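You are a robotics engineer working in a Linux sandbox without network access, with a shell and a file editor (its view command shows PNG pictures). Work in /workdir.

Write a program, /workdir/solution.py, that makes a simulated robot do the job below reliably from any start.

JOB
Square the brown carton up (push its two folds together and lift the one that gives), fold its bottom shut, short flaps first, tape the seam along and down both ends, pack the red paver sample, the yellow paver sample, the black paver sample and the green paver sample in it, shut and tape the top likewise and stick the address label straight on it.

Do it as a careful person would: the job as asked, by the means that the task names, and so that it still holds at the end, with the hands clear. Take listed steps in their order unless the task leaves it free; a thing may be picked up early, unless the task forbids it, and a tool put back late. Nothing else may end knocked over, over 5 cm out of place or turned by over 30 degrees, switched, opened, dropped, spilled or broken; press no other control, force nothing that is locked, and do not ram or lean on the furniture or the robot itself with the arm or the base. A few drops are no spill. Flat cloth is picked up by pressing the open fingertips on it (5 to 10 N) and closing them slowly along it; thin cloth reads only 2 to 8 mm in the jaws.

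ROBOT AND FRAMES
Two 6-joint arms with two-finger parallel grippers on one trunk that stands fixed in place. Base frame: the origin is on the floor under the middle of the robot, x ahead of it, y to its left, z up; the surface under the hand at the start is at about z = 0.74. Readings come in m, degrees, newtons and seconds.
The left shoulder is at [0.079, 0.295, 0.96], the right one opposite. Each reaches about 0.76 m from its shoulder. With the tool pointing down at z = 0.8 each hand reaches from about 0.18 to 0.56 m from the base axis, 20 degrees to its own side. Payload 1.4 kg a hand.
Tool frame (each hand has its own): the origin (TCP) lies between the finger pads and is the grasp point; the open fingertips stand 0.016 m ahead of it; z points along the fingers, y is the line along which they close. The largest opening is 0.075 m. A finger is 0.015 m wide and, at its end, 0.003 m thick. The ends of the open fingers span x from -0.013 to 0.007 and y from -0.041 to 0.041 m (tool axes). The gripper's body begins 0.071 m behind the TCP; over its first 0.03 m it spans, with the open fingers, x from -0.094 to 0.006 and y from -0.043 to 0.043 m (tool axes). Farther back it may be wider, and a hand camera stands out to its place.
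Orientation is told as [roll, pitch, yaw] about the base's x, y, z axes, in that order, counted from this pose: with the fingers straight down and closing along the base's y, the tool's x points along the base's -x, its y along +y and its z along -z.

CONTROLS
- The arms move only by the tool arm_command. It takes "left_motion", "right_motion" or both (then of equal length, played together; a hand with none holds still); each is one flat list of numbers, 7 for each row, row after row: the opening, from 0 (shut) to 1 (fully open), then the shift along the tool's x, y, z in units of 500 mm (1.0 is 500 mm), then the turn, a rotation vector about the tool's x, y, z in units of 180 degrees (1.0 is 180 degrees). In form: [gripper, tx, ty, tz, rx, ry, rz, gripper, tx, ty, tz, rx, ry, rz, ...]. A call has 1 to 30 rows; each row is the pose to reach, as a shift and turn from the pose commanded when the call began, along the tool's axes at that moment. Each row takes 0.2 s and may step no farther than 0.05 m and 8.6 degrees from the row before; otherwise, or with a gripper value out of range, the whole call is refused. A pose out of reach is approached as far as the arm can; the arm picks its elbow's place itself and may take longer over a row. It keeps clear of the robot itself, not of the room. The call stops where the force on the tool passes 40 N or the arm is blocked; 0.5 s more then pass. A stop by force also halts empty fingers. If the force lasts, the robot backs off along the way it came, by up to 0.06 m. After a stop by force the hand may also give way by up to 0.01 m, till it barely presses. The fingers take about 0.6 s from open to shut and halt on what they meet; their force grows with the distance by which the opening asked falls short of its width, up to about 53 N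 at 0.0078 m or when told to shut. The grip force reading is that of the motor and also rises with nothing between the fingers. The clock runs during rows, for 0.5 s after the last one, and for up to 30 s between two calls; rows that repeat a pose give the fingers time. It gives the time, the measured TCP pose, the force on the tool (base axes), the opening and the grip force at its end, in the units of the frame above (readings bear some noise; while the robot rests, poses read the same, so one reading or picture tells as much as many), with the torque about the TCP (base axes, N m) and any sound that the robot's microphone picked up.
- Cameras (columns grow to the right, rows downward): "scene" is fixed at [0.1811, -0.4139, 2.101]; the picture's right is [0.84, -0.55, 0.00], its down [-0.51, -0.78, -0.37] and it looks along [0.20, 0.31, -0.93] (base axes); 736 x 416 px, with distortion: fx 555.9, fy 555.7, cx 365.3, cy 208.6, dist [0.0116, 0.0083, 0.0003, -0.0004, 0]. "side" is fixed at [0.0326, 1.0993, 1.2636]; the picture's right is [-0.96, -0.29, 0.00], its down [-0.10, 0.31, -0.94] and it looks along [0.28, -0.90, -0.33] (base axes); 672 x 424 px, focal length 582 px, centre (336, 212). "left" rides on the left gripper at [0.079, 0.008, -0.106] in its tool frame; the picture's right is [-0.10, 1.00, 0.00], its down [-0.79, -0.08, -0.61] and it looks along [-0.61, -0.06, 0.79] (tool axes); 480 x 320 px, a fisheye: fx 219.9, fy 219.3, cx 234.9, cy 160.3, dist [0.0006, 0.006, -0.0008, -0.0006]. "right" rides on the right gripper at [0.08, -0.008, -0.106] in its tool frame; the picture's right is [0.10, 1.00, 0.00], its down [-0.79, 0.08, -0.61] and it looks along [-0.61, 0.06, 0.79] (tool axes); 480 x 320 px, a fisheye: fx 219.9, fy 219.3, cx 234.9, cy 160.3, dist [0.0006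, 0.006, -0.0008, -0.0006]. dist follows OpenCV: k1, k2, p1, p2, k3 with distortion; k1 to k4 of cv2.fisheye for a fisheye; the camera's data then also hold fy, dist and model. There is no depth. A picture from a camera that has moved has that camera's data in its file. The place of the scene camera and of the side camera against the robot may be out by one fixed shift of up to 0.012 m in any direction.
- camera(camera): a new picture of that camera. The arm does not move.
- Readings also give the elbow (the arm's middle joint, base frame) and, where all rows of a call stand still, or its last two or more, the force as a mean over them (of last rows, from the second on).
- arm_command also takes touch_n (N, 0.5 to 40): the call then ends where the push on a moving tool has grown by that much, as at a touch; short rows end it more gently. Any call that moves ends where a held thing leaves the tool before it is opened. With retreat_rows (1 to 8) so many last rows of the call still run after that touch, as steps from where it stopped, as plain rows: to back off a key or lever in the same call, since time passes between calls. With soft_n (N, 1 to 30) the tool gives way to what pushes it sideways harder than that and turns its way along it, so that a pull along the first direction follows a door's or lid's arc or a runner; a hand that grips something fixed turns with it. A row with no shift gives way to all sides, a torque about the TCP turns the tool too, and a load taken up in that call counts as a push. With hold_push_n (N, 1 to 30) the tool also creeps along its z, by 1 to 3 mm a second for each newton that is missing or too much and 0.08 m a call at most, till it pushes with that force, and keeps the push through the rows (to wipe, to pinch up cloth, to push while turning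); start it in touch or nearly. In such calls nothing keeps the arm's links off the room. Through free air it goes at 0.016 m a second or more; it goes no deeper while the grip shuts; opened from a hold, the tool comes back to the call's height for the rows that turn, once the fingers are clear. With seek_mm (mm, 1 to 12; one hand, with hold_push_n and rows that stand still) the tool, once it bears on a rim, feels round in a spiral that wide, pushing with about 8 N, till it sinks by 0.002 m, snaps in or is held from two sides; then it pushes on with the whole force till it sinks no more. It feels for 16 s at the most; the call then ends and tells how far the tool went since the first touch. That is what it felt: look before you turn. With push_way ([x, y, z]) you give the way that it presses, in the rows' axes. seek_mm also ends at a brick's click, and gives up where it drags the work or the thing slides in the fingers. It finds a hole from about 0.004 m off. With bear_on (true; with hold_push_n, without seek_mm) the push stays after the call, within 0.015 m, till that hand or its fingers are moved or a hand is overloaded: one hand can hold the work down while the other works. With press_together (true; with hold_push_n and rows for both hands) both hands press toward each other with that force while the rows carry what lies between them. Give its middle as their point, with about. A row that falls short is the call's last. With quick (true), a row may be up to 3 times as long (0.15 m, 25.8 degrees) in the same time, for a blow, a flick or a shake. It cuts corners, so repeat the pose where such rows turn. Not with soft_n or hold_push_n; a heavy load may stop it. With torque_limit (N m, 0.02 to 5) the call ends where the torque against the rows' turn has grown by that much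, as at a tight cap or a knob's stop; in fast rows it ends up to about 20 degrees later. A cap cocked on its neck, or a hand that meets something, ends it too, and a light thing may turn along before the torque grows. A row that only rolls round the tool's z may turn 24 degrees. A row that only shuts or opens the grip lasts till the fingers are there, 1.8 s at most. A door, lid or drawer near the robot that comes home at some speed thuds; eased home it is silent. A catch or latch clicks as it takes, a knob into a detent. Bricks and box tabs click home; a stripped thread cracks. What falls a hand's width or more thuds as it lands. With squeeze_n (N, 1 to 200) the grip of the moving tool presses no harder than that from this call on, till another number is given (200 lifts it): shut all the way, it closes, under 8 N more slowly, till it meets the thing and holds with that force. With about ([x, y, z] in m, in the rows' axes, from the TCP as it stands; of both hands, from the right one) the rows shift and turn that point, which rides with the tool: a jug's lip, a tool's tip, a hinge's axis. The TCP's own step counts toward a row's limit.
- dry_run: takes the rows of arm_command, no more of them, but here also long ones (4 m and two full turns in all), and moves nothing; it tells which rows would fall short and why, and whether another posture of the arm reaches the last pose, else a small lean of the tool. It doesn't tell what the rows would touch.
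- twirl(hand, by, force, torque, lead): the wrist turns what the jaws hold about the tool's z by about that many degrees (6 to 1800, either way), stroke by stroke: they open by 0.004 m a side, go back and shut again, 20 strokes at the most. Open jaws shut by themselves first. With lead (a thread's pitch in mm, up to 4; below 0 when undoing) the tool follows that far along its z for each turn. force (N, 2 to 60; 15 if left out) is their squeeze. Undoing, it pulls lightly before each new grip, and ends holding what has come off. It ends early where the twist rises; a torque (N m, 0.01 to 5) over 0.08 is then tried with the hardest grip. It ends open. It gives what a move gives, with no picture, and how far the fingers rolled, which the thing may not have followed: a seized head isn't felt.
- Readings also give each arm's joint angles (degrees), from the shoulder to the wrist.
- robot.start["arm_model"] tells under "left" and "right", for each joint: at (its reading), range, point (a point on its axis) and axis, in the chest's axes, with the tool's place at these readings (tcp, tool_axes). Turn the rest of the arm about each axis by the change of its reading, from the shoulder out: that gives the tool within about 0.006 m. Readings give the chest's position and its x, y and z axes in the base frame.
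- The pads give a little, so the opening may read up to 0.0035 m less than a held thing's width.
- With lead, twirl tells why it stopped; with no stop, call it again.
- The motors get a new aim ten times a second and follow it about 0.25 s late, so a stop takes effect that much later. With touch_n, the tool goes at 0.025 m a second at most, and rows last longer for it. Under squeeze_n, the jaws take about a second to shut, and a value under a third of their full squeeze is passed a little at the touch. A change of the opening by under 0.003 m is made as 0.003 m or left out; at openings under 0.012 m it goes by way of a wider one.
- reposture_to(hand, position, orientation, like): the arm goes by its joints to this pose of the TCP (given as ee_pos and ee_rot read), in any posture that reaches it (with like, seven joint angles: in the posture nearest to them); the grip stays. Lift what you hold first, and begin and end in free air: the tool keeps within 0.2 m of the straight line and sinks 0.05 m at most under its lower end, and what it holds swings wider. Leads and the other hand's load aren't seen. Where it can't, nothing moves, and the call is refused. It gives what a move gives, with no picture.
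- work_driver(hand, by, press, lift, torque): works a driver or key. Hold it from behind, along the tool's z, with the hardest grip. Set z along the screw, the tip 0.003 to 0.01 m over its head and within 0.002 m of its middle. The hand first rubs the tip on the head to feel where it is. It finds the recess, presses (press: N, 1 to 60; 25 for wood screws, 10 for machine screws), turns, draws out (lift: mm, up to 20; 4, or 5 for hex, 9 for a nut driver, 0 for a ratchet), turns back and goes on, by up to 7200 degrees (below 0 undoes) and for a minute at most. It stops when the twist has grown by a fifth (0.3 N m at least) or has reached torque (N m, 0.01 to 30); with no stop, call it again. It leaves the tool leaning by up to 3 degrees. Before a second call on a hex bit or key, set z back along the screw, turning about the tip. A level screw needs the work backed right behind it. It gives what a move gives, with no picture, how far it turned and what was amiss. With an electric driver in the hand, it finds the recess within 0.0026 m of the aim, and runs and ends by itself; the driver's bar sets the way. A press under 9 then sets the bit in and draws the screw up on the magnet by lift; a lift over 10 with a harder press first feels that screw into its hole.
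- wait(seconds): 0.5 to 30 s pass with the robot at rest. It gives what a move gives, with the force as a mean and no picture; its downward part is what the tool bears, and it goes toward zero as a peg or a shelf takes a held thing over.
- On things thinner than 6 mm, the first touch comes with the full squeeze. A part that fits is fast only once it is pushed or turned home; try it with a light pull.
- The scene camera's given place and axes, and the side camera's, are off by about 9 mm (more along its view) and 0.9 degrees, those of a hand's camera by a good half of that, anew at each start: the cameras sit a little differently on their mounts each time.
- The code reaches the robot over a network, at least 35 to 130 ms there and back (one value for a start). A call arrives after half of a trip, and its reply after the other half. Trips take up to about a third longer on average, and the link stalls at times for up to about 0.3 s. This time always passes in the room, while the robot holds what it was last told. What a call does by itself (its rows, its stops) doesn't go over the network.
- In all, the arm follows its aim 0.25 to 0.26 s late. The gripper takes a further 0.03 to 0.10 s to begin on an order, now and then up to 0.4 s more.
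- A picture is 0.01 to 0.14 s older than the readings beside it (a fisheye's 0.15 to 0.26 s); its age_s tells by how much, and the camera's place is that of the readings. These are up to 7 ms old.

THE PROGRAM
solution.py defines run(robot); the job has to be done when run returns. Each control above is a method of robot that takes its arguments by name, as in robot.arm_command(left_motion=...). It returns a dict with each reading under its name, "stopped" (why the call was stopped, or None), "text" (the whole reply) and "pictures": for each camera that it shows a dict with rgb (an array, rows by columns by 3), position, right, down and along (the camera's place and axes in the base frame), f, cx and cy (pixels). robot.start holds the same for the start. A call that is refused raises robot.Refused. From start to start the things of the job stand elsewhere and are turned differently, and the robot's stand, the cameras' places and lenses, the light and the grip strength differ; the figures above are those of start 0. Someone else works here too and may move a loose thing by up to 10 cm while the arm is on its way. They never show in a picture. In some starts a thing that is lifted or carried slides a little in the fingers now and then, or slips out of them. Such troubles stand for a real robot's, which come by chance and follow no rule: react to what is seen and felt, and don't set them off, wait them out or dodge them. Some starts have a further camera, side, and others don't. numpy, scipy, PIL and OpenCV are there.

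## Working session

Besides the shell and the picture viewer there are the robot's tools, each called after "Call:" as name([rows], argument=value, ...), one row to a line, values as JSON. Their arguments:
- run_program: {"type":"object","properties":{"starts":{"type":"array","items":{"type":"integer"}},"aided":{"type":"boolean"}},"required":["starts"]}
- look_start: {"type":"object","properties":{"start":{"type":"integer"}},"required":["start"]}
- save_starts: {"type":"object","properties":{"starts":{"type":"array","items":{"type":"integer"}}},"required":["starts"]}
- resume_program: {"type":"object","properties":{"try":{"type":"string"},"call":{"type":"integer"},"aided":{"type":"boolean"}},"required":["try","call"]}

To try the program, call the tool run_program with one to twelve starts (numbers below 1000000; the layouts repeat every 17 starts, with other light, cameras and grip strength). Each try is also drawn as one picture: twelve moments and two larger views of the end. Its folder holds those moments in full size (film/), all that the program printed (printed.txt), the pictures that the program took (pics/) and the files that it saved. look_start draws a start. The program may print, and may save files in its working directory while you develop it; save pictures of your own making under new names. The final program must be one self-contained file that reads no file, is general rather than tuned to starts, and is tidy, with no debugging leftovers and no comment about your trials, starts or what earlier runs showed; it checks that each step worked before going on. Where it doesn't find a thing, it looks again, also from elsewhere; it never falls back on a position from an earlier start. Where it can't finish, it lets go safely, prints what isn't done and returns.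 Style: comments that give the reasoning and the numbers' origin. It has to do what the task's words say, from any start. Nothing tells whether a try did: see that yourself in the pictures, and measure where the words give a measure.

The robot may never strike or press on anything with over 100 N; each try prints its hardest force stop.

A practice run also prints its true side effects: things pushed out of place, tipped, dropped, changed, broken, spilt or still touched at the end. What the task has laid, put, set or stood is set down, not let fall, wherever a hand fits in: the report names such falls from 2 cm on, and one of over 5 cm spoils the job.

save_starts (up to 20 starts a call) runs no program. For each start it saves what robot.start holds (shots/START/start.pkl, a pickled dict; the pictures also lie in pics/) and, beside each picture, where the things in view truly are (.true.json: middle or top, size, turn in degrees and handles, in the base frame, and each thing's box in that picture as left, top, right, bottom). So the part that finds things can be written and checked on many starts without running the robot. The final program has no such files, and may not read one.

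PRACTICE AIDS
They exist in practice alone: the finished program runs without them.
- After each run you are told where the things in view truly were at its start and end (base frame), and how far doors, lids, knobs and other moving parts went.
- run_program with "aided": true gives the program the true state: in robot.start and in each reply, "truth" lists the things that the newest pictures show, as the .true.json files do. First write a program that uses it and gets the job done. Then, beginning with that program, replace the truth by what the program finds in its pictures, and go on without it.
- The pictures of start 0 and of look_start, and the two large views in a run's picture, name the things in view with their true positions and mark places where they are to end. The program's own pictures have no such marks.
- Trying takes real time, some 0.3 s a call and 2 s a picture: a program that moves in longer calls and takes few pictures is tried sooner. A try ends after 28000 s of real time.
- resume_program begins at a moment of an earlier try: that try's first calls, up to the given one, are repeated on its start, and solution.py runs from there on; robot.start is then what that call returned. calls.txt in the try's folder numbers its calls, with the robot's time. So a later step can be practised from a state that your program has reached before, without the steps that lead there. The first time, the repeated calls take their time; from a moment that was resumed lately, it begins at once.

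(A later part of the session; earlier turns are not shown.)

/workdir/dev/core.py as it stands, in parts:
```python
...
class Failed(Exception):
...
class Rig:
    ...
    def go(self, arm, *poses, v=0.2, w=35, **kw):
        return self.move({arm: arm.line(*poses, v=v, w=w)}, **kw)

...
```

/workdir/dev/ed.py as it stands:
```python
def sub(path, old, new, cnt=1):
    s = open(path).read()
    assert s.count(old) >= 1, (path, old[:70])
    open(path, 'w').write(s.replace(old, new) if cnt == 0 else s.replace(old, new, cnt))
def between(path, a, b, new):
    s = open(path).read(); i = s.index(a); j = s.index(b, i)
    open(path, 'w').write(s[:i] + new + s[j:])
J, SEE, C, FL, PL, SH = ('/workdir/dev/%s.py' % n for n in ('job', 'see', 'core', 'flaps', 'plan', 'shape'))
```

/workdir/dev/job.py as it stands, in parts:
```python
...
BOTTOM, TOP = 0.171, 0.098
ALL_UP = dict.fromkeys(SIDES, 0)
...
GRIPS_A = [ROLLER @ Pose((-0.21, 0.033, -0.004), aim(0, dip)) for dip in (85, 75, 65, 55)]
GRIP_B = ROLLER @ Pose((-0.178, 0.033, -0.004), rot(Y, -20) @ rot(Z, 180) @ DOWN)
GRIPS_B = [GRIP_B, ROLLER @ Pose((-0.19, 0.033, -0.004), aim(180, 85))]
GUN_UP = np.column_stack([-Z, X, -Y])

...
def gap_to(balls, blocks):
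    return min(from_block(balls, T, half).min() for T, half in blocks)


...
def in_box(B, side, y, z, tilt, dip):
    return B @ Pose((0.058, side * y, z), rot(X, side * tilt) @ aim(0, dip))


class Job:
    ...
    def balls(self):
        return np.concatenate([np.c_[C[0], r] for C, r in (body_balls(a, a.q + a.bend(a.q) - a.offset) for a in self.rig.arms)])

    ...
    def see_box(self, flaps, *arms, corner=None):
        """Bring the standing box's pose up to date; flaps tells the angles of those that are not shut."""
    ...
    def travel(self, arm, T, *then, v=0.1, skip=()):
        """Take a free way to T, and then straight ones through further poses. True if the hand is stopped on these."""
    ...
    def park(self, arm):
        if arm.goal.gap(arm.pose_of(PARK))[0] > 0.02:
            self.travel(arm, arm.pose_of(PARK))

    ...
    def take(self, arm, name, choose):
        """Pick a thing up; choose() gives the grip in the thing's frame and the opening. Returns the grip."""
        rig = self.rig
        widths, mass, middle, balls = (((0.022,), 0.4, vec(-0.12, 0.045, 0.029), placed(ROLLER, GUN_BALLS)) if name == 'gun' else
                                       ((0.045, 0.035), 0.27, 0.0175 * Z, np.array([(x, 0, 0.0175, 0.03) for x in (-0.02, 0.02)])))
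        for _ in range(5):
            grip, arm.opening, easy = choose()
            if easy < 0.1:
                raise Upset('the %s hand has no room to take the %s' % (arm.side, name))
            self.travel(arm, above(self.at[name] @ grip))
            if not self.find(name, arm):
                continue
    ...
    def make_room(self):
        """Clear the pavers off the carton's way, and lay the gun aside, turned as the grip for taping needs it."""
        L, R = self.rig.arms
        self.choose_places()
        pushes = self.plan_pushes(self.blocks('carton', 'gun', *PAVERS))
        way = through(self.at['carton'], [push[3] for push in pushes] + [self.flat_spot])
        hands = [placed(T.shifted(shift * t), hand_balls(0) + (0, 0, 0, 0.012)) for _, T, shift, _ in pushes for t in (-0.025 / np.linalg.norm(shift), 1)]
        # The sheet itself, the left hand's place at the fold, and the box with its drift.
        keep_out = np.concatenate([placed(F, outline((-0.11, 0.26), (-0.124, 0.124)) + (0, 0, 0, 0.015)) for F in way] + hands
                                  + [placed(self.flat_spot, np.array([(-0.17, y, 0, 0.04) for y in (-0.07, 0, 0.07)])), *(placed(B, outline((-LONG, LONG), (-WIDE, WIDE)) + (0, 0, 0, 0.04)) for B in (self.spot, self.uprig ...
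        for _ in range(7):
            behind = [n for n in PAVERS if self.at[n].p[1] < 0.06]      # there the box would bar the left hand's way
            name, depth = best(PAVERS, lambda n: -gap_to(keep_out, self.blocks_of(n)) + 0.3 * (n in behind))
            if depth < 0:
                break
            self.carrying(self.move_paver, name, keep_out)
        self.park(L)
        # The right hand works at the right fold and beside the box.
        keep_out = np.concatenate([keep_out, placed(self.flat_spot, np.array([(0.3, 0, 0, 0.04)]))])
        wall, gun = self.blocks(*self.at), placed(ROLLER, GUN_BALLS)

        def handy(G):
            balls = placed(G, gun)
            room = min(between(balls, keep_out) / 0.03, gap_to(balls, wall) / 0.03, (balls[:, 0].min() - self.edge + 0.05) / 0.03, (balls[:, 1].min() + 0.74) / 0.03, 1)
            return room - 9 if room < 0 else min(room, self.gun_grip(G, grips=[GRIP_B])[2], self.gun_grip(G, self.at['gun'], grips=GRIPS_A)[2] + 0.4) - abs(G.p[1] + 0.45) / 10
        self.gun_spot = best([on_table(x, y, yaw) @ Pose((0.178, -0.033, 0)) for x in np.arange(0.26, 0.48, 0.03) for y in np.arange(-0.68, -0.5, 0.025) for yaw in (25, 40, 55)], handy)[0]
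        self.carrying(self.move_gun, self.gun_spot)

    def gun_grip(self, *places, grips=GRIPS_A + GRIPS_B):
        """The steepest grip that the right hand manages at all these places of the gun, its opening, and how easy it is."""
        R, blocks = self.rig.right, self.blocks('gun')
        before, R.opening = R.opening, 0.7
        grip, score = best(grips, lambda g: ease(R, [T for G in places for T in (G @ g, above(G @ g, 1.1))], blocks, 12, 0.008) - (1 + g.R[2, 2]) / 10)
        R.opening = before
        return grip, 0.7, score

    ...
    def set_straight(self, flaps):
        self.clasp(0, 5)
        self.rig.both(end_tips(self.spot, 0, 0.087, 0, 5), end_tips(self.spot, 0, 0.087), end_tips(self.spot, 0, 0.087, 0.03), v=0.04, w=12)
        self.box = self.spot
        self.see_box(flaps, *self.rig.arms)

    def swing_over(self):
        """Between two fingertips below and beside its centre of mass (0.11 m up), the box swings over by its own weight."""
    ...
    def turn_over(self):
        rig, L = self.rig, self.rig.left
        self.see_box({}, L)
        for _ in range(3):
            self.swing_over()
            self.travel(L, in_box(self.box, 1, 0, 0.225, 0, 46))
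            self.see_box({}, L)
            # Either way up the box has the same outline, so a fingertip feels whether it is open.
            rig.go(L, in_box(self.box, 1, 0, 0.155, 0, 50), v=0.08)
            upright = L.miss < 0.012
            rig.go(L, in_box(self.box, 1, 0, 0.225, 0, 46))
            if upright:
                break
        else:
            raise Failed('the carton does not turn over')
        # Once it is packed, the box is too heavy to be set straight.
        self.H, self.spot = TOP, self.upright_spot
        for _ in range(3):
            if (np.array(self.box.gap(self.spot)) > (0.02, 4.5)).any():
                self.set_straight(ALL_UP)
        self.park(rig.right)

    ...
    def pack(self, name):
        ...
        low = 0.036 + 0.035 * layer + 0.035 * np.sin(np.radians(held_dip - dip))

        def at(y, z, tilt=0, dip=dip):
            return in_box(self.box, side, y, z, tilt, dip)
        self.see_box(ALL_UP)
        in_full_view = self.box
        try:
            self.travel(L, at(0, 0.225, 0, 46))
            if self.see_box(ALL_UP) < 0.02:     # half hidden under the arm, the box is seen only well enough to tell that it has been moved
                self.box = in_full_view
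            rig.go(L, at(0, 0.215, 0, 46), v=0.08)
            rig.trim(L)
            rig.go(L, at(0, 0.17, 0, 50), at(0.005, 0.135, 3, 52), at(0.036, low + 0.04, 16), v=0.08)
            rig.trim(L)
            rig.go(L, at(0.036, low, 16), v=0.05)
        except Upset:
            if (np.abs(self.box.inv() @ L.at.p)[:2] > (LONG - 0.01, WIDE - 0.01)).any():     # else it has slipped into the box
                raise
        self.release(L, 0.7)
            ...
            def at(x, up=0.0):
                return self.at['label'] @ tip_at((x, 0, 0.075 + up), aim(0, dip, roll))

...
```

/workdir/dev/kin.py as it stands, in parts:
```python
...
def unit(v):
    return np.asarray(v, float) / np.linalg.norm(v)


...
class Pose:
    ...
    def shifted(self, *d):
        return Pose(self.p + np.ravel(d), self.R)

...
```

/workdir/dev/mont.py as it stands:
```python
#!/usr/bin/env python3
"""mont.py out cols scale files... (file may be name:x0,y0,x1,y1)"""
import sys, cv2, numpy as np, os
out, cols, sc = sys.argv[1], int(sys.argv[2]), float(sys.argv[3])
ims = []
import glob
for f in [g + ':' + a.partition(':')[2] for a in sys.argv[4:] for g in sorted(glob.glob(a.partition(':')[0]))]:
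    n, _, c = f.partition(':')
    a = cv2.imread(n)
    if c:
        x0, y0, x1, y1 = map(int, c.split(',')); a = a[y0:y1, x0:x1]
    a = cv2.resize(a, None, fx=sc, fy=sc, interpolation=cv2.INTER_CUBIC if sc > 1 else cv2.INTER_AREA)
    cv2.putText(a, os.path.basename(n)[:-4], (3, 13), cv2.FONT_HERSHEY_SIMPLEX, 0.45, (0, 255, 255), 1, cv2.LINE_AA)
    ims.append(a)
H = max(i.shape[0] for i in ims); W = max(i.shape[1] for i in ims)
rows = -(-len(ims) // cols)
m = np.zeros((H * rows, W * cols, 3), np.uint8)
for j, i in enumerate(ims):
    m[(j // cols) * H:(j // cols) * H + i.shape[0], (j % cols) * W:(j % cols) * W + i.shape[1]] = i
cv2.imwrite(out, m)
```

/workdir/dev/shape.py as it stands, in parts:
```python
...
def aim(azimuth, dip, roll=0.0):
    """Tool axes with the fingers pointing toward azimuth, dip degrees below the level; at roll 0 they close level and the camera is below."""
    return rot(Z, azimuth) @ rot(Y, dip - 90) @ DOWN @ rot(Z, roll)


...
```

```bash
cd /workdir; ls runs/090_start122/p28*; grep -h -A1 "pack:1043" runs/090_*/log.txt | grep -o "share [0-9.]*" | sort | tr '\n' ' '; python dev/mont.py v/a.png 2 1.5 "runs/090_start122/p285__scene.png:200,60,560,330" "runs/090_start130/p23[4-6]__scene.png:200,60,560,330"; cat dev/see.py
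```

```text
runs/090_start122/p283__scene.pk
runs/090_start122/p283__scene.png
runs/090_start122/p285__scene.pk
runs/090_start122/p285__scene.png
runs/090_start122/p286_fail_scene.pk
runs/090_start122/p286_fail_scene.png
runs/090_start122/p287_fail_side.pk
runs/090_start122/p287_fail_side.png
runs/090_start122/p288_fail_left.pk
runs/090_start122/p288_fail_left.png
runs/090_start122/p289_fail_right.pk
runs/090_start122/p289_fail_right.png
share 0.52 share 0.77 share 0.91 share 0.92 share 0.92 share 0.92 share 0.93 share 0.93 share 0.94 share 0.94 share 0.94 share 0.94 share 0.94 share 0.95 share 0.95 share 0.95 share 0.95 share 0.95 share 0.96 share 0.96 share 0.96 share 0.96 share 0.96 share 0.96 share 0.97 share 0.97 share 0.97 share 0.97 share 0.97 share 0.97 share 0.99 share 0.99 share 0.99 share 0.99 from flaps import *
from collections import namedtuple
from scipy.optimize import minimize

# Lowest and highest log_colour of each kind of surface, counted from the table's green.
COLOURS = {'card': ((-1.6, -0.24, 0.28), (0.5, 0.02, 1.4)), 'red': ((-1.3, -0.9, 0.34), (0.4, -0.24, 1.6)),
           'yellow': ((-0.8, 0.02, 0.5), (0.7, 0.4, 1.6)), 'green': ((-0.9, 0.07, -0.15), (0.4, 0.4, 0.3)),
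           'black': ((-1.7, -0.3, -0.07), (-0.17, -0.09, 0.2)), 'white': ((0.35, -0.3, -0.25), (2, 0, 0.25)),
           'table': ((-0.75, -0.22, -0.13), (0.35, 0.07, 0.25))}
BLEND = vec(0.12, 0.05, 0.1)


def likeness(picture, kind):
    low, high = (np.float32(v) for v in COLOURS[kind])
    inside = (np.minimum(picture.colour - low, high - picture.colour) / np.float32(BLEND)).min(-1)
    return np.clip(inside + 0.5, 0, 1)


def evidence(picture, kind):
    """+1 where a pixel speaks for a thing of that kind, -1 where against it, 0 where an arm is in the way."""
    own = likeness(picture, kind)
    against = np.minimum(likeness(picture, 'table'), 1 - own) if kind == 'card' else 1 - own
    return (own - against) * picture.free


def table_green(pictures):
    grid, found = Grid(0.004), []
    for p in pictures:
        C = blur(log_colour(p.sample(p.rgb, grid.points(TABLE))), 1.0)
        C = C[table_mask(C) & (np.linalg.norm(grid.xy - p.pose.p[:2], axis=-1) < 1.6 * (p.pose.p[2] - TABLE))]
        found.append(C[C[:, 1] >= np.median(C[:, 1])] if len(C) else C)
    return np.median(np.concatenate(found), 0)


def prepare(picture, green, balls):
    """Colours counted from the table's, and the pixels that the arms (balls) leave free."""
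    C = log_colour(picture.rgb) - np.float32(green)
    S = blur(C, 2.0)
    table = (np.abs(S[..., 1]) < 0.04) & (np.abs(S[..., 2]) < 0.07)
    if picture.fisheye and table.mean() > 0.03:     # the hand cameras set their exposure anew for each picture
        C[..., 0] -= np.percentile(S[..., 0][table], 55)
    near = np.linalg.norm(balls[:, None, :3] - balls[:, :3], axis=-1) < 0.05
    balls = ((balls[:, None] + balls) / 2)[np.triu(near)]
    local = picture.pose.inv() @ balls[:, :3]
    dist = np.linalg.norm(local, axis=1)
    free = np.ones(C.shape[:2], np.uint8)
    for (u, v), r, d, z in zip(picture.lens(local), balls[:, 3], dist, local[:, 2]):
        if z > 0.25 * d and d > r + 0.03:
            cv2.circle(free, (int(u), int(v)), int(picture.f[0] * (r + 0.004 + 0.006 * d) / d * 1.1), 0, -1)
    if picture.fisheye:
        v, u = np.indices(free.shape)
        free[np.hypot(u - picture.c[0], v - picture.c[1]) > 1.03 * picture.f[0]] = 0
    picture.colour, picture.free = C, free.astype(np.float32)
    return picture


def on_table(x, y, yaw):
    return Pose((x, y, TABLE), rot(Z, yaw))


def yaw_of(T):
    return np.degrees(np.arctan2(T.R[1, 0], T.R[0, 0]))


def brick(x, y, z):
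    return np.array([(a, b, c) for a in x for b in y for c in z])


def drum(x, y, r, z):
    return np.array([(x + r * np.cos(a), y + r * np.sin(a), c) for a in np.arange(16) * np.pi / 8 for c in z])


# Things as lists of convex parts, standing on z = 0.
PAVER = [brick((-0.0375, 0.0375), (-0.0225, 0.0225), (0, 0.035))]
LABEL = [brick((-0.057, 0.057), (-0.038, 0.038), (0.075,))]
GUN = [drum(-0.105, 0.06, 0.037, (0.055,)), brick((-0.295, -0.164), (0.022, 0.044), (0.013, 0.045))]
FLAT = [brick((-0.11, 0.26), (-0.124, 0.124), (0, 0.007))]


def lying(corner):
    """The opened carton on its front wall; corner is the angle at its left fold."""
    a = np.radians(np.clip(corner, 2, 110))
    top = 0.153 * vec(np.cos(a), 0, np.sin(a))
    floor = brick((-LONG, LONG), (-0.124, 0.124), (0,))
    return [np.r_[floor, floor + top]]


def standing(H, flaps, corner=90):
    """Four walls up to H, and those flaps that stand or lean at a given angle."""
    skew = np.array([[1, 0, 0], [np.cos(np.radians(corner)), np.sin(np.radians(corner)), 0], [0, 0, 1]])
    parts = []
    for side, turn in SIDES.items():
        out, across = ((LONG, WIDE) if turn % 180 == 0 else (WIDE, LONG))
        R = rot(Z, turn)
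        parts.append(brick((out - 0.0015, out + 0.0015), (-across, across), (0, H)) @ R.T)
        if side in flaps:
            parts.append(hinge(side, flaps[side], H) @ (brick((-0.0015, 0.0015), (0.003 - across, across - 0.003), (0, FLAP)) @ R.T))
    if not flaps:
        parts = [np.concatenate(parts)]
    return [p @ skew for p in parts]


class Window:
    """A picture's evidence as a plain pinhole camera at its place sees it, aimed at a ball of the room."""

    def __init__(self, picture, kind, centre, radius, step):
        z = centre - picture.pose.p
        d = np.linalg.norm(z)
        x = unit(np.cross(picture.pose.R[:, 1], z))
        self.pose, self.f = Pose(picture.pose.p, np.column_stack([x, np.cross(z / d, x), z / d])), d / step
        self.half = int(self.f * min(radius / np.sqrt(max(d * d - radius * radius, 1e-6)), 1.5))
        v, u = np.indices((2 * self.half + 1,) * 2) - self.half
        self.image = picture.sample(evidence(picture, kind), self.pose @ np.stack([u, v, 0 * u + self.f], -1))

    def cover(self, parts):
        mask = np.zeros(self.image.shape, np.uint8)
        for part in parts:
            P = (part - self.pose.p) @ self.pose.R
            uv = (P[:, :2] / np.maximum(P[:, 2:], 0.01) * self.f + self.half) * 16
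            cv2.fillConvexPoly(mask, cv2.convexHull(uv.astype(np.int32)), 1, shift=4)
        return mask > 0


Fit = namedtuple('Fit', 'pose values share area')


def fit(pictures, kind, shape, guess, extra=(), reach=0.03):
    """Pose on the table at which shape(*extra) best covers the pixels of its kind; extra holds (guess, spread) in degrees.
    Also gives the extra values and the share of the thing's visible pixels that have its colour."""
    parts = shape(*(e[0] for e in extra))
    points = np.concatenate(parts)
    centre = (points.min(0) + points.max(0)) / 2
    size = np.linalg.norm(points - centre, axis=1).max()
    step = 0.0005 + size / 200
    windows = [Window(p, kind, guess @ centre, size + reach, step) for p in pictures]
    scale = vec(0.01, 0.01, np.degrees(0.01 / size), *(e[1] for e in extra))

    def place(z):
        x = z * scale
        return guess @ Pose().turned(Z, x[2], centre).shifted(x[0], x[1], 0), x[3:] + [e[0] for e in extra]

    def covered(z):
        T, values = place(z)
        placed_parts = [T @ p for p in (shape(*values) if extra else parts)]
        return np.concatenate([w.image[w.cover(placed_parts)] for w in windows])

    # What the pictures leave open stays near the guess: a step of one scale costs as much as a strip 1 mm wide along the thing.
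    cost = lambda z: (np.hypot(z, 0.3).sum() * size * 0.001 / step ** 2) - covered(z).sum()
    z = np.zeros(len(scale))
    for wide in (reach / 0.02, 0.5):
        z = minimize(cost, z, method='Nelder-Mead', options=dict(initial_simplex=np.r_[[z], z + wide * np.eye(len(z))], xatol=0.03, fatol=1e9)).x
    w = covered(z)
    return Fit(*place(z), w[w > 0].sum() / max(np.abs(w).sum(), 0.2 * len(w) / len(windows), 1), w.sum() * step ** 2)


def search(pictures, kind, parts, turns, allowed, skip=()):
    """Best place for a thing, by the outline of its top, among the places that allowed(xy) passes; skip lists blocks that it cannot be in."""
    grid = Grid(0.004, (0.12, 0.85))
    P = grid.points(TABLE + max(p[:, 2].max() for p in parts))
    total, count = 0, 0.3
    for p in pictures:
        steep = np.float32(np.linalg.norm(P[..., :2] - p.pose.p[:2], axis=-1) < 1.2 * (p.pose.p[2] - P[0, 0, 2]))
        total, count = total + p.sample(evidence(p, kind), P) * steep, count + p.sample(p.free, P) * steep
    seen = np.float32(total / count)
    for T, half in skip:
        seen[(np.abs((P - T.p) @ T.R)[..., :2] < half[:2]).all(-1)] = -0.3
    n = int(max(np.linalg.norm(p[:, :2], axis=1).max() for p in parts) / grid.step) + 5
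    best, barred = [], ~allowed(grid.xy)
    for yaw in turns:
        inside = np.zeros((2 * n + 1,) * 2, np.uint8)
        for p in parts:
            cv2.fillConvexPoly(inside, cv2.convexHull(np.int32(np.round((p @ rot(Z, yaw).T)[:, 1::-1] / grid.step)) + n), 1)
        ring = np.float32(dilate(inside, 4) & ~dilate(inside, 1))
        score = cv2.filter2D(seen, -1, inside / np.float32(inside.sum()) - 0.6 * ring / ring.sum(), borderType=cv2.BORDER_CONSTANT) - 9 * barred
        best.append((score.max(), *grid.xy[np.unravel_index(score.argmax(), score.shape)], yaw))
    return on_table(*max(best)[1:])


def table_limits(scene):
    """x of the table's near edge (the first row of the map that is largely green) and of the white board behind the work."""
    grid = Grid(0.004, (0.12, 0.9), (-0.45, 0.3))
    P, x = grid.points(TABLE), grid.xy[:, 0, 0]
    green = scene.sample(np.float32(blur(scene.colour, 1.0)[..., 1] > -0.08), P).mean(1)
    white = scene.sample(likeness(scene, 'white') * scene.free, P)[:, grid.xy[0, :, 1] < -0.03].mean(1)
    edge = x[np.argmax(green > 0.25)]
    return edge, np.r_[x[(white > 0.15) & (x > edge + 0.35)], edge + 0.5].min()
```

View /workdir/v/a.png

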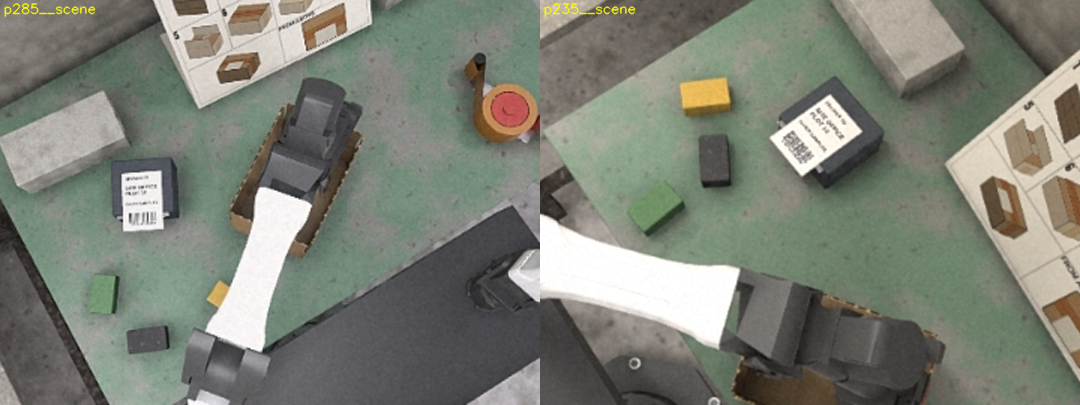

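```bash
cd /workdir/dev; cp job.py job_v8.py; cat > e1.py <<'EOF'
from ed import *
sub(J, """            if self.see_box(ALL_UP) < 0.02:     # half hidden under the arm, the box is seen only well enough to tell that it has been moved
                self.box = in_full_view
""", """            with suppress(Failed):      # under the arm, the box is at best seen well enough to tell that it has been moved
                if self.see_box(ALL_UP) < 0.02:
                    self.box = in_full_view
""")
sub(J, """            self.swing_over()
            self.travel(L, in_box(self.box, 1, 0, 0.225, 0, 46))
            self.see_box({}, L)
            # Either way up the box has the same outline, so a fingertip feels whether it is open.
            rig.go(L, in_box(self.box, 1, 0, 0.155, 0, 50), v=0.08)
            upright = L.miss < 0.012
            rig.go(L, in_box(self.box, 1, 0, 0.225, 0, 46))
""", """            self.swing_over()
            self.travel(L, self.box @ Pose((0.02, 0, 0.225), aim(0, 46)))
            self.see_box({}, L)
            # Either way up the box has the same outline, so a fingertip feels whether it is open: shut flaps would stop it 0.028 m short.
            over = self.box @ Pose((0.02, 0, 0.225), aim(0, 46))
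            rig.go(L, over, over.shifted(0, 0, -0.07), v=0.08)
            upright = L.at.p[2] - L.goal.p[2] < 0.016
            rig.go(L, over)
""")
sub(J, """            room = min(between(balls, keep_out) / 0.03, gap_to(balls, wall) / 0.03, (balls[:, 0].min() - self.edge + 0.05) / 0.03, (balls[:, 1].min() + 0.74) / 0.03, 1)
            return room - 9 if room < 0 else min(room, self.gun_grip(G, grips=[GRIP_B])[2], self.gun_grip(G, self.at['gun'], grips=GRIPS_A)[2] + 0.4) - abs(G.p[1] + 0.45) / 10
""", """            room = min(between(balls, keep_out) / 0.03, gap_to(balls, wall) / 0.03, ((G @ GUN_MIDDLE)[0] - self.edge - 0.055) / 0.03, (balls[:, 1].min() + 0.76) / 0.03, 1)
            if room < 0:
                return room - 9
            beyond = G.shifted(0.02 * unit(G.p - R.kin.base))       # it may come to lie that much farther out
            return min(room, self.gun_grip(G, beyond, grips=[GRIP_B])[2], self.gun_grip(G, self.at['gun'], grips=GRIPS_A)[2] + 0.4) - abs(G.p[1] + 0.45) / 10
""")
sub(J, "for x in np.arange(0.26, 0.48, 0.03) for y in np.arange(-0.68, -0.5, 0.025) for yaw in (25, 40, 55)]", "for x in np.arange(0.23, 0.48, 0.03) for y in np.arange(-0.68, -0.5, 0.025) for yaw in (10, 25, 40, 55)]")
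sub(J, "GUN_UP = np", "GUN_MIDDLE = vec(-0.12, 0.045, 0.029)\nGUN_UP = np")
sub(J, "0.4, vec(-0.12, 0.045, 0.029), placed", "0.4, GUN_MIDDLE, placed")
EOF
python e1.py; cat dryall.sh; cat dry.py | head -70; cat shape.py flaps.py
```

```text
cd /workdir/dev; export OMP_NUM_THREADS=1 OPENBLAS_NUM_THREADS=1; echo ${@:-0 1 2 3 4 5 6 7 8 9 10 11 12 13 14 15 16} | tr ' ' '\n' | xargs -P2 -n1 python dry.py 2>&1 | sort -n
"""Offline run of the whole job on the known layouts with a perfect robot and perfect sight."""
import sys, pickle, time, traceback; sys.path.insert(0, '/workdir/dev')
import job, dbg
from job import *
from fake import Fake
LAY = pickle.load(open('/workdir/dev/layouts.pkl', 'rb'))
GUESS = {9: (0.24, 0.72), 13: (0.24, 0.72), 14: (0.31, 0.78), 15: (0.21, 0.68), 16: (0.25, 0.72)}
class Pic:
    free = np.ones((2, 2), np.float32); colour = np.zeros((2, 2, 3), np.float32)
    def sample(self, im, P): return np.zeros(P.shape[:-1])
class Bot(Fake):
    def reply(self, **kw):
        r = super().reply(**kw)
        for s in self.T:
            if self.w[s] < 1e-6 and getattr(self, 'job', None):
                f = sys._getframe(1); name = None
                while f:
                    if f.f_code.co_name == 'take' and f.f_locals['arm'].side == s: name = f.f_locals['name']
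                    f = f.f_back
                a = getattr(self.job.rig, s); name = name or (a in self.job.held and self.job.held[a][0])
                if name: r[s + '_grip_width'] = 0.022 if name == 'gun' else 0.045
        return r
    def sync(self): pass
    def arm_command(self, **kw):
        self.rig = None; r = super().arm_command(**kw); r['heard'] = 'rip snap'; return r
def nocarry(a, Q, fixed):
    C, r = body_balls(a, Q); n = len(hand_balls(0))
    g = np.where((r < 0.01) | ((np.arange(len(r)) >= n) & (r < 0.04)), 1, C[..., 2] - TABLE + 0.01 - r).min()
    return min(g, *(min(from_block(np.c_[c, r], T, h).min() for c in C) for T, h in fixed))
t8 = np.linspace(0, 1, 8)[:, None]
def links(a, q):
    T, P, A = a.kin.frames(q); p = [P[2], P[3], P[4], T @ vec(-0.044, 0, -0.07), T.p]
    return np.array([a + t8 * (b - a) for a, b in zip(p, p[1:])])
OK = np.array([[148, 142, 140, 133], [142, 138, 131, 131], [140, 131, 115, 92], [133, 131, 92, 45]]) / 1000
def guard(a, b): return (np.linalg.norm(a[:, None, :, None] - b[None, :, None], axis=-1).min((2, 3)) - OK).min()
def watch(j, bot):
    rig, move = j.rig, j.rig.move; bot.seen = []
    def spy(paths, **kw):
        r = move(paths, **kw)
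        f = sys._getframe(1)
        while f and (not f.f_code.co_filename.endswith('job.py') or f.f_code.co_name in ('travel', 'park', 'release', 'roll')): f = f.f_back
        if f and hasattr(j, 'wall'):
            fixed = j.blocks('box', 'carton', 'gun', *PAVERS, *['label'] * (f.f_code.co_name == 'stick_label')) + [PLATFORM]
            n = max(map(len, paths.values())); idx = sorted({*range(0, n, 2), n - 1})
            Q = {a: np.array([a.joints_for(paths[a][min(i, len(paths[a]) - 1)] if a in paths else a.goal) for i in idx]) for a in rig.arms}
            B = [body_balls(a, Q[a]) for a in rig.arms]
            gap = min(between(*[np.c_[C[i], r] for C, r in B]) for i in range(len(idx)))
            if len(paths) == 2 or 1: gap = min(gap, 0.012 + min(guard(*[links(a, Q[a][i]) for a in rig.arms]) for i in range(len(idx))))
            bot.seen.append((f'{f.f_code.co_name}:{f.f_lineno}', {a.side: int(a.kin.room(Q[a]).min()) for a in paths}, gap, bot.t, min(nocarry(a, Q[a], fixed) for a in paths)))
        for a in rig.arms: a.q = a.joints_for(a.goal)
        return r
    rig.move = spy
class Dry(Job):
    def look(self, *a): return [Pic()]
    def find(self, name, *a):
        return True
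    def see_tube(self, F, corner, *a): return F, corner
    def see_box(self, flaps, *a, corner=None): return corner or 0
    def survey(self):
        T, lim = LAY[self.lay]; self.edge, self.wall = lim or GUESS[self.lay]; p = list(PAVERS)
        self.at['gun'] = on_table(0.53, -0.57, 10).along(0.1415, -0.051, 0)
        for t in T:
            x, y = t['centre'][:2]
            if t['name'] == 'paver sample': self.at[p.pop(0)] = on_table(x, y, t['yaw'] + 90)
            if t['name'] == 'address label': self.at['label'] = on_table(x, y, t['yaw'] + 90)
            if t['name'] == 'brown carton': self.at['carton'] = on_table(x, y, t['yaw'])
            if t['name'] == 'red tape gun': self.at['gun'] = on_table(x, y, t['yaw']).along(0.1415, -0.051, 0)
        self.rig.park()
job.fit = lambda pictures, kind, shape, guess, extra=(), **k: Fit(guess, [e[0] for e in extra], 1, 1)
def dry(lay, verbose=True):
from core import *


def hand_balls(width):
    """The hand as balls (x, y, z, radius) in its tool frame."""
    h = width / 2
    finger = [(-0.003, 0.002, 0.012, 0.004), (-0.004, 0.003, -0.005, 0.006), (-0.002, 0.007, -0.03, 0.007), (-0.025, 0.007, -0.03, 0.007),
              (-0.004, 0.013, -0.06, 0.011), (-0.04, 0.012, -0.055, 0.011), (-0.08, 0.013, -0.07, 0.011)]
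    balls = [(x, s * (h + y), z, r) for x, y, z, r in finger for s in (-1, 1)]
    balls += [(x, y, -0.086, 0.015) for x in (-0.009, -0.044, -0.079) for y in (-0.03, 0, 0.03)]
    balls += [(-0.044, 0, -0.125, 0.033), (-0.044, 0, -0.166, 0.042), (0.083, 0, -0.112, 0.02), (0.05, 0, -0.115, 0.01), (0.02, 0, -0.115, 0.012)]
    return np.array(balls)


def placed(T, balls):
    return np.c_[T @ balls[:, :3], balls[:, 3]]


def arm_balls(kin, T, width):
    q = kin.inverse(T)
    if q is None:
        return placed(T, hand_balls(width))
    P = kin.frames(q)[1]
    links = [(*(a + t * (b - a)), 0.042) for a, b in ((P[1], P[2]), (P[2], P[3])) for t in np.linspace(0.15, 1, 6)]
    return np.r_[placed(T, hand_balls(width)), links]


GUN_BALLS = np.array([(0, 0, z, 0.013) for z in (-0.014, 0.014)] + [(-0.105 + 0.03 * np.cos(a), 0.06 + 0.03 * np.sin(a), 0, 0.03) for a in np.arange(8) * np.pi / 4]
                     + [(x, 0.033, 0, 0.018) for x in np.linspace(-0.28, -0.17, 5)] + [(-0.04, 0.018, z, 0.018) for z in (-0.012, 0.012)])


def between(a, b):
    return (np.linalg.norm(a[:, None, :3] - b[:, :3], axis=-1) - a[:, None, 3] - b[:, 3]).min()


def from_block(balls, T, half):
    d = np.abs(T.inv() @ balls[:, :3]) - half
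    return np.linalg.norm(np.maximum(d, 0), axis=1) + np.minimum(d.max(1), 0) - balls[:, 3]


def aim(azimuth, dip, roll=0.0):
    """Tool axes with the fingers pointing toward azimuth, dip degrees below the level; at roll 0 they close level and the camera is below."""
    return rot(Z, azimuth) @ rot(Y, dip - 90) @ DOWN @ rot(Z, roll)


def tip_at(p, R):
    return Pose(np.asarray(p) - R @ TIP, R)
from plan import *

LONG, WIDE, FLAP = 0.112, 0.0766, 0.075     # half length and half width to the walls' middles; a flap's depth
SIDES = {'right': 0, 'far': 90, 'left': 180, 'near': -90}


def hinge(side, angle, H):
    """Frame on a flap's hinge, z up the flap; at angle 0 (standing) it has the box's axes."""
    turn = Pose(R=rot(Z, SIDES[side]))
    return turn @ Pose((LONG if side in ('left', 'right') else WIDE, 0, H), rot(Y, -angle)) @ turn.inv()


def on_flap(side, angle, H, radius, across, R, off=0.004):
    """Hand with its tip on the outer face of a flap, and the direction in which it pushes."""
    F, out = hinge(side, angle, H), rot(Z, SIDES[side]) @ X
    return tip_at(F @ (off * out + across * np.abs(np.cross(Z, out)) + radius * Z), R), -F.R @ out


def pinch(side, angle, H, radius=0.05):
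    return hinge(side, angle, H) @ Pose((-0.06, 0, radius), aim(0, 50))


def fork(H, tilt, rise=0.0, out=0.0):
    """Jaws, 0.04 m open, astride the near flap. They tilt about the spot where the inner fingertip holds the left short flap down:
    well away from the slit beside that flap, where it would wedge, and close to its hinge, where it bears hard enough not to slip."""
    return Pose((0, 0.036 - WIDE, H - 0.009), rot(X, -tilt)) @ tip_at((-0.086, -0.023 - out, 0.006 + rise), aim(0, 38))


def straddle(H, y=0.0, rise=0.0):
    return tip_at((-0.07, y, H + 0.008 + rise), aim(0, 45))
```

```bash
cd /workdir/dev; cat > e1.py <<'EOF'
from ed import *
between(J, "    def turn_over(self):", "    # ---- Packing ----", '''    def turn_over(self):
        rig, (L, R) = self.rig, self.rig.arms
        self.see_box({}, L)
        self.spot = self.upright_spot
        for _ in range(3):
            self.swing_over()
            self.travel(L, in_box(self.box, 1, 0, 0.225, 0, 46))
            self.see_box({}, L)
            # Once it is packed, the box is too heavy to be set straight.
            for _ in range(3):
                if (np.array(self.box.gap(self.spot)) > (0.02, 4.5)).any():
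                    self.set_straight({})
            self.park(R)
            # Either way up the box has the same outline, so a fingertip feels whether it is open: shut flaps would stop it 0.028 m short.
            over = in_box(self.box, 1, 0, 0.225, 0, 46)
            self.travel(L, over, in_box(self.box, 1, 0, 0.155, 0, 50), v=0.08)
            upright = L.at.p[2] - TABLE < 0.155 + 0.016
            rig.go(L, over)
            if upright:
                self.H = TOP
                return
        raise Failed('the carton does not turn over')

''')
EOF
cat ed.py; python e1.py; grep -n "def turn_over" -A26 job.py | tail -8; grep -h "turn_over:1009" ../runs/090_*/log.txt | cut -c1-80; sed -n 70,100p dry.py
```

```text
def sub(path, old, new, cnt=1):
    s = open(path).read()
    assert s.count(old) >= 1, (path, old[:70])
    open(path, 'w').write(s.replace(old, new) if cnt == 0 else s.replace(old, new, cnt))
def between(path, a, b, new):
    s = open(path).read(); i = s.index(a); j = s.index(b, i)
    open(path, 'w').write(s[:i] + new + s[j:])
J, SEE, C, FL, PL, SH = ('/workdir/dev/%s.py' % n for n in ('job', 'see', 'core', 'flaps', 'plan', 'shape'))
1024-                self.H = TOP
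1025-                return
1026-        raise Failed('the carton does not turn over')
1027-
1028-    # ---- Packing ----
1029-
1030-    def pack(self, name):
1031-        rig, L = self.rig, self.rig.left
[288|589] turn_over:1009 l e[1 2 6] F[-3  0  0] w0.0  
[267|580] turn_over:1009 l e[0 2 6] F[-12  -1  -2] w0.0  
[236|482] turn_over:1009 l e[1 0 7] F[-12  -2  -2] w0.0  
[256|514] turn_over:1009 l e[0 1 7] F[-13  -2  -2] w0.0  
[231|470] turn_over:1009 l e[1 0 6] F[-1 -1  0] w0.0  
[267|562] turn_over:1009 l e[-1  2  4] F[1 1 1] w0.0  
[218|464] turn_over:1009 l e[1 3 7] F[-2 -1  0] w0.0  
[265|537] turn_over:1009 l e[ -2  -1 -14] F[6 1 0] w0.0  
[281|583] turn_over:1009 l e[ 4  0 13] F[-9 -1  0] w0.0  
[247|522] turn_over:1009 l e[-1  1  3] F[-7 -1 -1] w0.0  
[286|624] turn_over:1009 l e[ 1 -1  4] F[-5 -1  0] w0.0  
[369|696] turn_over:1009 l e[0 0 7] F[-4  0  0] w0.0  
def dry(lay, verbose=True):
    bot = Bot(pickle.load(open('/workdir/shots/9/start.pkl', 'rb'))); j = Dry(bot); j.lay = lay; bot.job, bot.rig = j, j.rig; t0 = time.time(); err = ''; watch(j, bot)
    try:
        for name, step in j.steps(): step()
    except Failed as e: err = 'FAILED %s %s: %s' % (name, [f'{f.name}:{f.lineno}' for f in traceback.extract_tb(e.__traceback__) if f.filename.endswith('job.py')], e)
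    except Exception: err = traceback.format_exc()[-700:]
    f = lambda T: '(%.2f %.2f %.0f)' % (*T.p[:2], yaw_of(T))
    bad = {}
    for n, m, gap, t, g in bot.seen:
        for k, v, lim in [(s[0], v, 10) for s, v in m.items()] + [('gap', int(gap * 1000), 20), ('fix', int(g * 1000), 10)]:
            if v < lim: bad[n + k] = min(v, bad.get(n + k, 99))
    print(lay, f(j.spot), f(j.flat_spot), hasattr(j, 'gun_spot') and f(j.gun_spot), 't', round(bot.t), 'cpu', round(time.time() - t0), 'puts', sum(l[0].startswith('put') for l in bot.seen) // 4, 'nudges', sum(l[0].startswith('nudge') for l in bot.seen), 'slides', sum(l[0].startswith('slide') for l in bot.seen), ' '.join(f'{k}={v}' for k, v in bad.items()), err, flush=True)
    return bot, j
if __name__ == '__main__':
    for lay in map(int, sys.argv[1:]): dry(lay)
```

```bash
cd /workdir/dev; (bash dryall.sh > /tmp/dry1.txt 2>&1 &) ; cat kin.py cam.py reg.py
```

```text
import numpy as np
from scipy.spatial.transform import Rotation as Rot

X, Y, Z = np.eye(3)
DOWN = np.diag([-1.0, 1.0, -1.0])   # tool axes at roll = pitch = yaw = 0


def vec(*a):
    return np.array(a, float)


def unit(v):
    return np.asarray(v, float) / np.linalg.norm(v)


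def rot(axis, deg):
    x, y, z = unit(axis)
    K = np.array([[0, -z, y], [z, 0, -x], [-y, x, 0]])
    a = np.radians(deg)
    return np.eye(3) + np.sin(a) * K + (1 - np.cos(a)) * K @ K


def spin(i, deg):
    """Turns about the i-th axis, for any number of angles."""
    a, j, k = np.radians(deg), (i + 1) % 3, (i + 2) % 3
    R = np.zeros(np.shape(a) + (3, 3))
    R[..., i, i], R[..., j, j], R[..., k, k], R[..., k, j], R[..., j, k] = 1, np.cos(a), np.cos(a), np.sin(a), -np.sin(a)
    return R


def rotvec(R):
    return Rot.from_matrix(R).as_rotvec()


def from_rotvec(w):
    return Rot.from_rotvec(w).as_matrix()


def rpy_to_R(rpy):
    return Rot.from_euler('xyz', rpy, degrees=True).as_matrix() @ DOWN


def R_to_rpy(R):
    return Rot.from_matrix(R @ DOWN).as_euler('xyz', degrees=True)


def wrap(deg, period=360.0):
    return (deg + period / 2) % period - period / 2


class Pose:
    def __init__(self, p=(0, 0, 0), R=np.eye(3)):
        self.p, self.R = np.array(p, float), np.array(R, float)

    def __matmul__(self, o):
        if isinstance(o, Pose):
            return Pose(self.p + self.R @ o.p, self.R @ o.R)
        return np.asarray(o, float) @ self.R.T + self.p

    def inv(self):
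        return Pose(-self.R.T @ self.p, self.R.T)

    def shifted(self, *d):
        return Pose(self.p + np.ravel(d), self.R)

    def along(self, *d):
        return Pose(self.p + self.R @ np.ravel(d), self.R)

    def turned(self, axis, deg, about=None):
        R = rot(axis, deg)
        c = self.p if about is None else np.asarray(about, float)
        return Pose(c + R @ (self.p - c), R @ self.R)

    def toward(self, o, t):
        return Pose(self.p + t * (o.p - self.p), from_rotvec(t * rotvec(o.R @ self.R.T)) @ self.R)

    def gap(self, o):
        return np.linalg.norm(o.p - self.p), np.degrees(np.linalg.norm(rotvec(o.R @ self.R.T)))

    def __repr__(self):
        return '(%.4f %.4f %.4f | %.1f %.1f %.1f)' % (*self.p, *R_to_rpy(self.R))


class Kinematics:
    """Closed-form model of one arm; the lengths are those of robot.start['arm_model']."""
    SHOULDER, UPPER, FORE, FORE_UP, WRIST, HAND, HAND_X = 0.02, 0.264, 0.245, 0.06, 0.074, 0.1663, 0.044
    LOW = vec(-148, -88, 2, -88, 2, -118)
    HIGH = vec(173, 118, 175, 88, 178, 118)

    def __init__(self, side):
        self.s = -1.0 if side == 'left' else 1.0    # the left arm's readings are mirrored
        self.base = vec(0.06, -0.3 * self.s, 0.96)

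    def chain(self, q):
        """For any number of postures: the tool's place and axes, and a point and the axis of every joint."""
        s, q = self.s, np.moveaxis(np.asarray(q, float), -1, 0)
        R1 = spin(2, s * q[0])
        R2 = R1 @ spin(1, q[1])
        R3 = R2 @ spin(1, q[2] - 90)
        R4 = R3 @ spin(1, q[3])
        R5 = R4 @ spin(2, -s * (q[4] - 90))
        R6 = R5 @ spin(0, s * q[5]) @ spin(1, 90.0)
        p2 = self.base + R1[..., 0] * self.SHOULDER
        p3 = p2 + R2[..., 2] * self.UPPER
        p4 = p3 + R3 @ vec(self.FORE, 0, self.FORE_UP)
        p5 = p4 + R4[..., 0] * self.WRIST
        points = np.stack([self.base + 0 * p2, p2, p3, p4, p5, p5], -2)
        axes = np.stack([s * R1[..., 2], R1[..., 1], R1[..., 1], R1[..., 1], -s * R4[..., 2], s * R5[..., 0]], -2)
        return p5 + R6 @ vec(self.HAND_X, 0, self.HAND), R6, points, axes

    def frames(self, q):
        p, R, points, axes = self.chain(q)
        return Pose(p, R), points, axes

    def forward(self, q):
        return self.frames(q)[0]

    def jacobian(self, q):
        tool, points, axes = self.frames(q)
        return np.vstack([np.cross(axes, tool.p - points).T, axes.T])

    def inverse(self, T):
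        """Joint angles (elbow up), or None where the wrist is out of reach; limits are not applied."""
        s = self.s
        w = T @ vec(-self.HAND_X, 0, -self.HAND) - self.base
        a1 = np.degrees(np.arctan2(w[1], w[0]))
        R1 = rot(Z, a1)
        z = R1.T @ T.R[:, 2]
        a5 = np.degrees(np.arcsin(np.clip(z[1], -1, 1)))
        pitch = np.degrees(np.arctan2(-z[2], z[0]))
        pitch = wrap(pitch - 45) + 45
        R5 = R1 @ rot(Y, pitch) @ rot(Z, a5)
        y = R5.T @ T.R[:, 1]
        a6 = np.degrees(np.arctan2(y[2], y[1]))
        r = np.hypot(w[0], w[1]) - self.SHOULDER - self.WRIST * np.cos(np.radians(pitch))
        h = w[2] + self.WRIST * np.sin(np.radians(pitch))
        fore = np.hypot(self.FORE, self.FORE_UP)
        d = np.hypot(r, h)
        c = (d * d - self.UPPER ** 2 - fore ** 2) / (2 * self.UPPER * fore)
        if abs(c) > 1:
            return None
        bend = np.arccos(c)
        q2 = np.degrees(np.arctan2(r, h) - np.arctan2(fore * np.sin(bend), self.UPPER + fore * c))
        q3 = np.degrees(bend + np.arctan2(self.FORE_UP, self.FORE))
        return vec(s * a1, q2, q3, pitch + 90 - q2 - q3, 90 - s * a5, s * a6)

    def room(self, q):
        """Degrees to the nearest joint limit or to the stretched elbow, where the arm has no lift."""
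        return np.minimum(np.minimum(q - self.LOW, self.HIGH - q).min(-1), 0.6 * (q[..., 2] - 22))

    def margin(self, T):
        q = self.inverse(T)
        return -99.0 if q is None else self.room(q)
import cv2
from kin import *

TABLE = 0.74


class Picture:
    """A picture with its lens and its pose (x right, y down, z along the view)."""

    def __init__(self, d):
        self.rgb = np.asarray(d['rgb'])
        self.f = vec(d['f'], d.get('fy', d['f']))
        self.c = vec(d['cx'], d['cy'])
        self.fisheye = d.get('model') == 'fisheye'
        self.dist = np.asarray(d.get('dist', np.zeros(5)), float)
        axes = Rot.from_matrix(np.column_stack([d['right'], d['down'], d['along']])).as_matrix()
        self.pose = Pose(d['position'], axes)
        self.size = self.rgb.shape[1::-1]

    def lens(self, P):
        """Pixels of points given in the camera's own frame."""
        x, y, z = P[..., 0], P[..., 1], P[..., 2]
        k = self.dist
        if self.fisheye:
            r = np.hypot(x, y) + 1e-12
            a = np.arctan2(r, z)
            a2 = a * a
            s = a * (1 + a2 * (k[0] + a2 * (k[1] + a2 * (k[2] + a2 * k[3])))) / r
            u, v = x * s, y * s
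        else:
            z = np.maximum(z, 1e-3)
            x, y = x / z, y / z
            r2 = np.minimum(x * x + y * y, 1.5)
            s = 1 + r2 * (k[0] + r2 * (k[1] + r2 * k[4]))
            u = x * s + 2 * k[2] * x * y + k[3] * (r2 + 2 * x * x)
            v = y * s + k[2] * (r2 + 2 * y * y) + 2 * k[3] * x * y
        return np.stack([u, v], -1) * self.f + self.c

    def project(self, P, pose=None):
        pose = pose or self.pose
        return self.lens((np.asarray(P, float) - pose.p) @ pose.R)

    def local_rays(self, uv):
        uv = np.asarray(uv, float)
        want = (uv - self.c) / self.f
        n = want.copy()
        for _ in range(5):
            if self.fisheye:
                a = np.linalg.norm(n, axis=-1, keepdims=True) + 1e-12
                d = np.concatenate([n * np.sin(a) / a, np.cos(a)], -1)
            else:
                d = np.concatenate([n, np.ones_like(n[..., :1])], -1)
            n = n + want - (self.lens(d) - self.c) / self.f
        return d / np.linalg.norm(d, axis=-1, keepdims=True)

    def on_level(self, uv, z, pose=None):
        pose = pose or self.pose
        d = self.local_rays(uv) @ pose.R.T
        return pose.p + d * ((z - pose.p[2]) / d[..., 2])[..., None]

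    def sample(self, image, P, pose=None):
        uv = self.project(P, pose).astype(np.float32)
        return cv2.remap(image, uv[..., 0], uv[..., 1], cv2.INTER_LINEAR)


class Grid:
    """A map of the table: rows run along base x, columns along base y."""

    def __init__(self, step=0.002, x=(0.15, 0.90), y=(-0.80, 0.55)):
        self.step, self.origin = step, vec(x[0], y[0])
        self.xy = np.stack(np.meshgrid(np.arange(*x, step), np.arange(*y, step), indexing='ij'), -1)

    def points(self, z):
        return np.concatenate([self.xy, np.full(self.xy.shape[:2] + (1,), z)], -1)

    def world(self, rc, z):
        xy = self.origin + np.asarray(rc, float) * self.step
        return np.concatenate([xy, np.full(xy.shape[:-1] + (1,), z)], -1)

    def cell(self, P):
        return (np.asarray(P)[..., :2] - self.origin) / self.step
from cam import *
from scipy.optimize import least_squares


def blur(a, s):
    return cv2.GaussianBlur(a, (0, 0), s)


def disc(r):
    return cv2.getStructuringElement(cv2.MORPH_ELLIPSE, (2 * r + 1, 2 * r + 1))


def erode(m, r):
    return cv2.erode(m.astype(np.uint8), disc(r)) > 0


def dilate(m, r):
    return cv2.dilate(m.astype(np.uint8), disc(r)) > 0


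def log_colour(rgb):
    """Log brightness, green against magenta, and red against blue: a colour cast only shifts them."""
    L = np.log(rgb.astype(np.float32) + 6)
    return np.stack([L.mean(-1), L[..., 1] - (L[..., 0] + L[..., 2]) / 2, L[..., 0] - L[..., 2]], -1)


def table_mask(C):
    """Where a map shows the bare table: its green paint and the grey patches worn into it."""
    S = blur(C, 1.0)
    green = (S[..., 1] > 0.11) & (S[..., 0] > 3.9) & (np.abs(S[..., 2]) < 0.45)
    if green.sum() < 300:
        return green
    L, g, rb = np.median(S[green], 0)
    near = blur(green.astype(np.float32), 12) > 0.08
    ok = (np.abs(S[..., 0] - L) < 0.33) & (S[..., 1] > g - 0.27) & (S[..., 1] < g + 0.12) & (np.abs(S[..., 2] - rb - 0.04) < 0.17)
    ok = cv2.morphologyEx((ok & near).astype(np.uint8), cv2.MORPH_CLOSE, disc(2))
    return erode(ok, 3)


def texture(picture, grid, pose=None):
    pose = pose or picture.pose
    P = grid.points(TABLE)
    C = log_colour(picture.sample(picture.rgb, P, pose))
    mask = table_mask(C)
    rise = pose.p[2] - TABLE
    if picture.fisheye:
        mask &= np.linalg.norm(P[..., :2] - pose.p[:2], axis=-1) < 1.6 * rise
    w = mask.astype(np.float32)
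    F = []
    for k, fine, coarse in ((0, 0.9, 4.0), (1, 1.3, 7.0)):
        d = blur(C[..., k] * w, fine) / (blur(w, fine) + 1e-6) - blur(C[..., k] * w, coarse) / (blur(w, coarse) + 1e-6)
        s = d[mask].std() if mask.any() else 1.0
        F.append(np.clip(d / s, -3, 3) * w)
    return np.stack(F, -1), mask


def match_patches(F, mask, ref, half, reach, stride):
    """Cells of F and the cells of ref that look like them."""
    out = []
    n = half + reach
    ref = cv2.copyMakeBorder(ref, n, n, n, n, cv2.BORDER_CONSTANT)
    for r in range(half, F.shape[0] - half, stride):
        for c in range(half, F.shape[1] - half, stride):
            m = mask[r - half:r + half + 1, c - half:c + half + 1]
            if m.mean() < 0.5:
                continue
            t = F[r - half:r + half + 1, c - half:c + half + 1]
            s = cv2.matchTemplate(ref[r:r + 2 * n + 1, c:c + 2 * n + 1], t, cv2.TM_CCORR)
            e = cv2.matchTemplate((ref[r:r + 2 * n + 1, c:c + 2 * n + 1] ** 2).sum(-1), m.astype(np.float32), cv2.TM_CCORR)
            s = s / np.sqrt((t * t).sum() * np.maximum(e, m.sum() * 0.8))
            i, j = np.unravel_index(s.argmax(), s.shape)
            if s[i, j] < 0.3 or not (0 < i < 2 * reach and 0 < j < 2 * reach):
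                continue
            di = (s[i + 1, j] - s[i - 1, j]) / (4 * s[i, j] - 2 * s[i + 1, j] - 2 * s[i - 1, j])
            dj = (s[i, j + 1] - s[i, j - 1]) / (4 * s[i, j] - 2 * s[i, j + 1] - 2 * s[i, j - 1])
            mr, mc = np.argwhere(m).mean(0) - half
            out.append((r + mr, c + mc, r + mr + i + di - reach, c + mc + j + dj - reach, s[i, j]))
    return np.array(out).reshape(-1, 5)


def nudged(pose, x):
    return Pose(pose.p + x[:3], from_rotvec(x[3:6]) @ pose.R)


def locate(picture, ref, grid, guess=None, near=False):
    """True pose of a hand camera over the table map ref, and the pairs (pixel, table point) behind it."""
    guess = guess or picture.pose
    pose = guess
    for half, reach, stride, tol in ((12, 6, 12, 0.003), (12, 3, 10, 0.0018)) if near else ((16, 28, 14, 0.008), (12, 8, 12, 0.003)):
        F, mask = texture(picture, grid, pose)
        m = match_patches(F, mask, ref, half, reach, stride)
        if len(m) < 8:
            return None
        uv = picture.project(grid.world(m[:, :2], TABLE), pose)
        P = grid.world(m[:, 2:4], TABLE)
        keep = np.ones(len(m), bool)
        if reach > 10:
            _, inl = cv2.estimateAffinePartial2D(m[:, :2].copy(), m[:, 2:4].copy(), ransacReprojThreshold=tol / grid.step)
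            keep = inl.ravel() > 0
        rays = picture.local_rays(uv)

        def miss(x):
            T = nudged(guess, x)
            d = rays @ T.R.T
            return (T.p + d * ((TABLE - T.p[2]) / d[:, 2])[:, None] - P)[:, :2]
        x = np.r_[pose.p - guess.p, rotvec(pose.R @ guess.R.T)]
        x = least_squares(lambda x: np.r_[miss(x)[keep].ravel() / tol * 2, x[:3] / 0.03, x[3:] / 0.12], x, loss='cauchy', x_scale=0.01).x
        pose = nudged(guess, x)
        err = np.linalg.norm(miss(x), axis=1)
        keep = err < tol
    return pose, uv[keep], P[keep], len(m), np.median(err)
```

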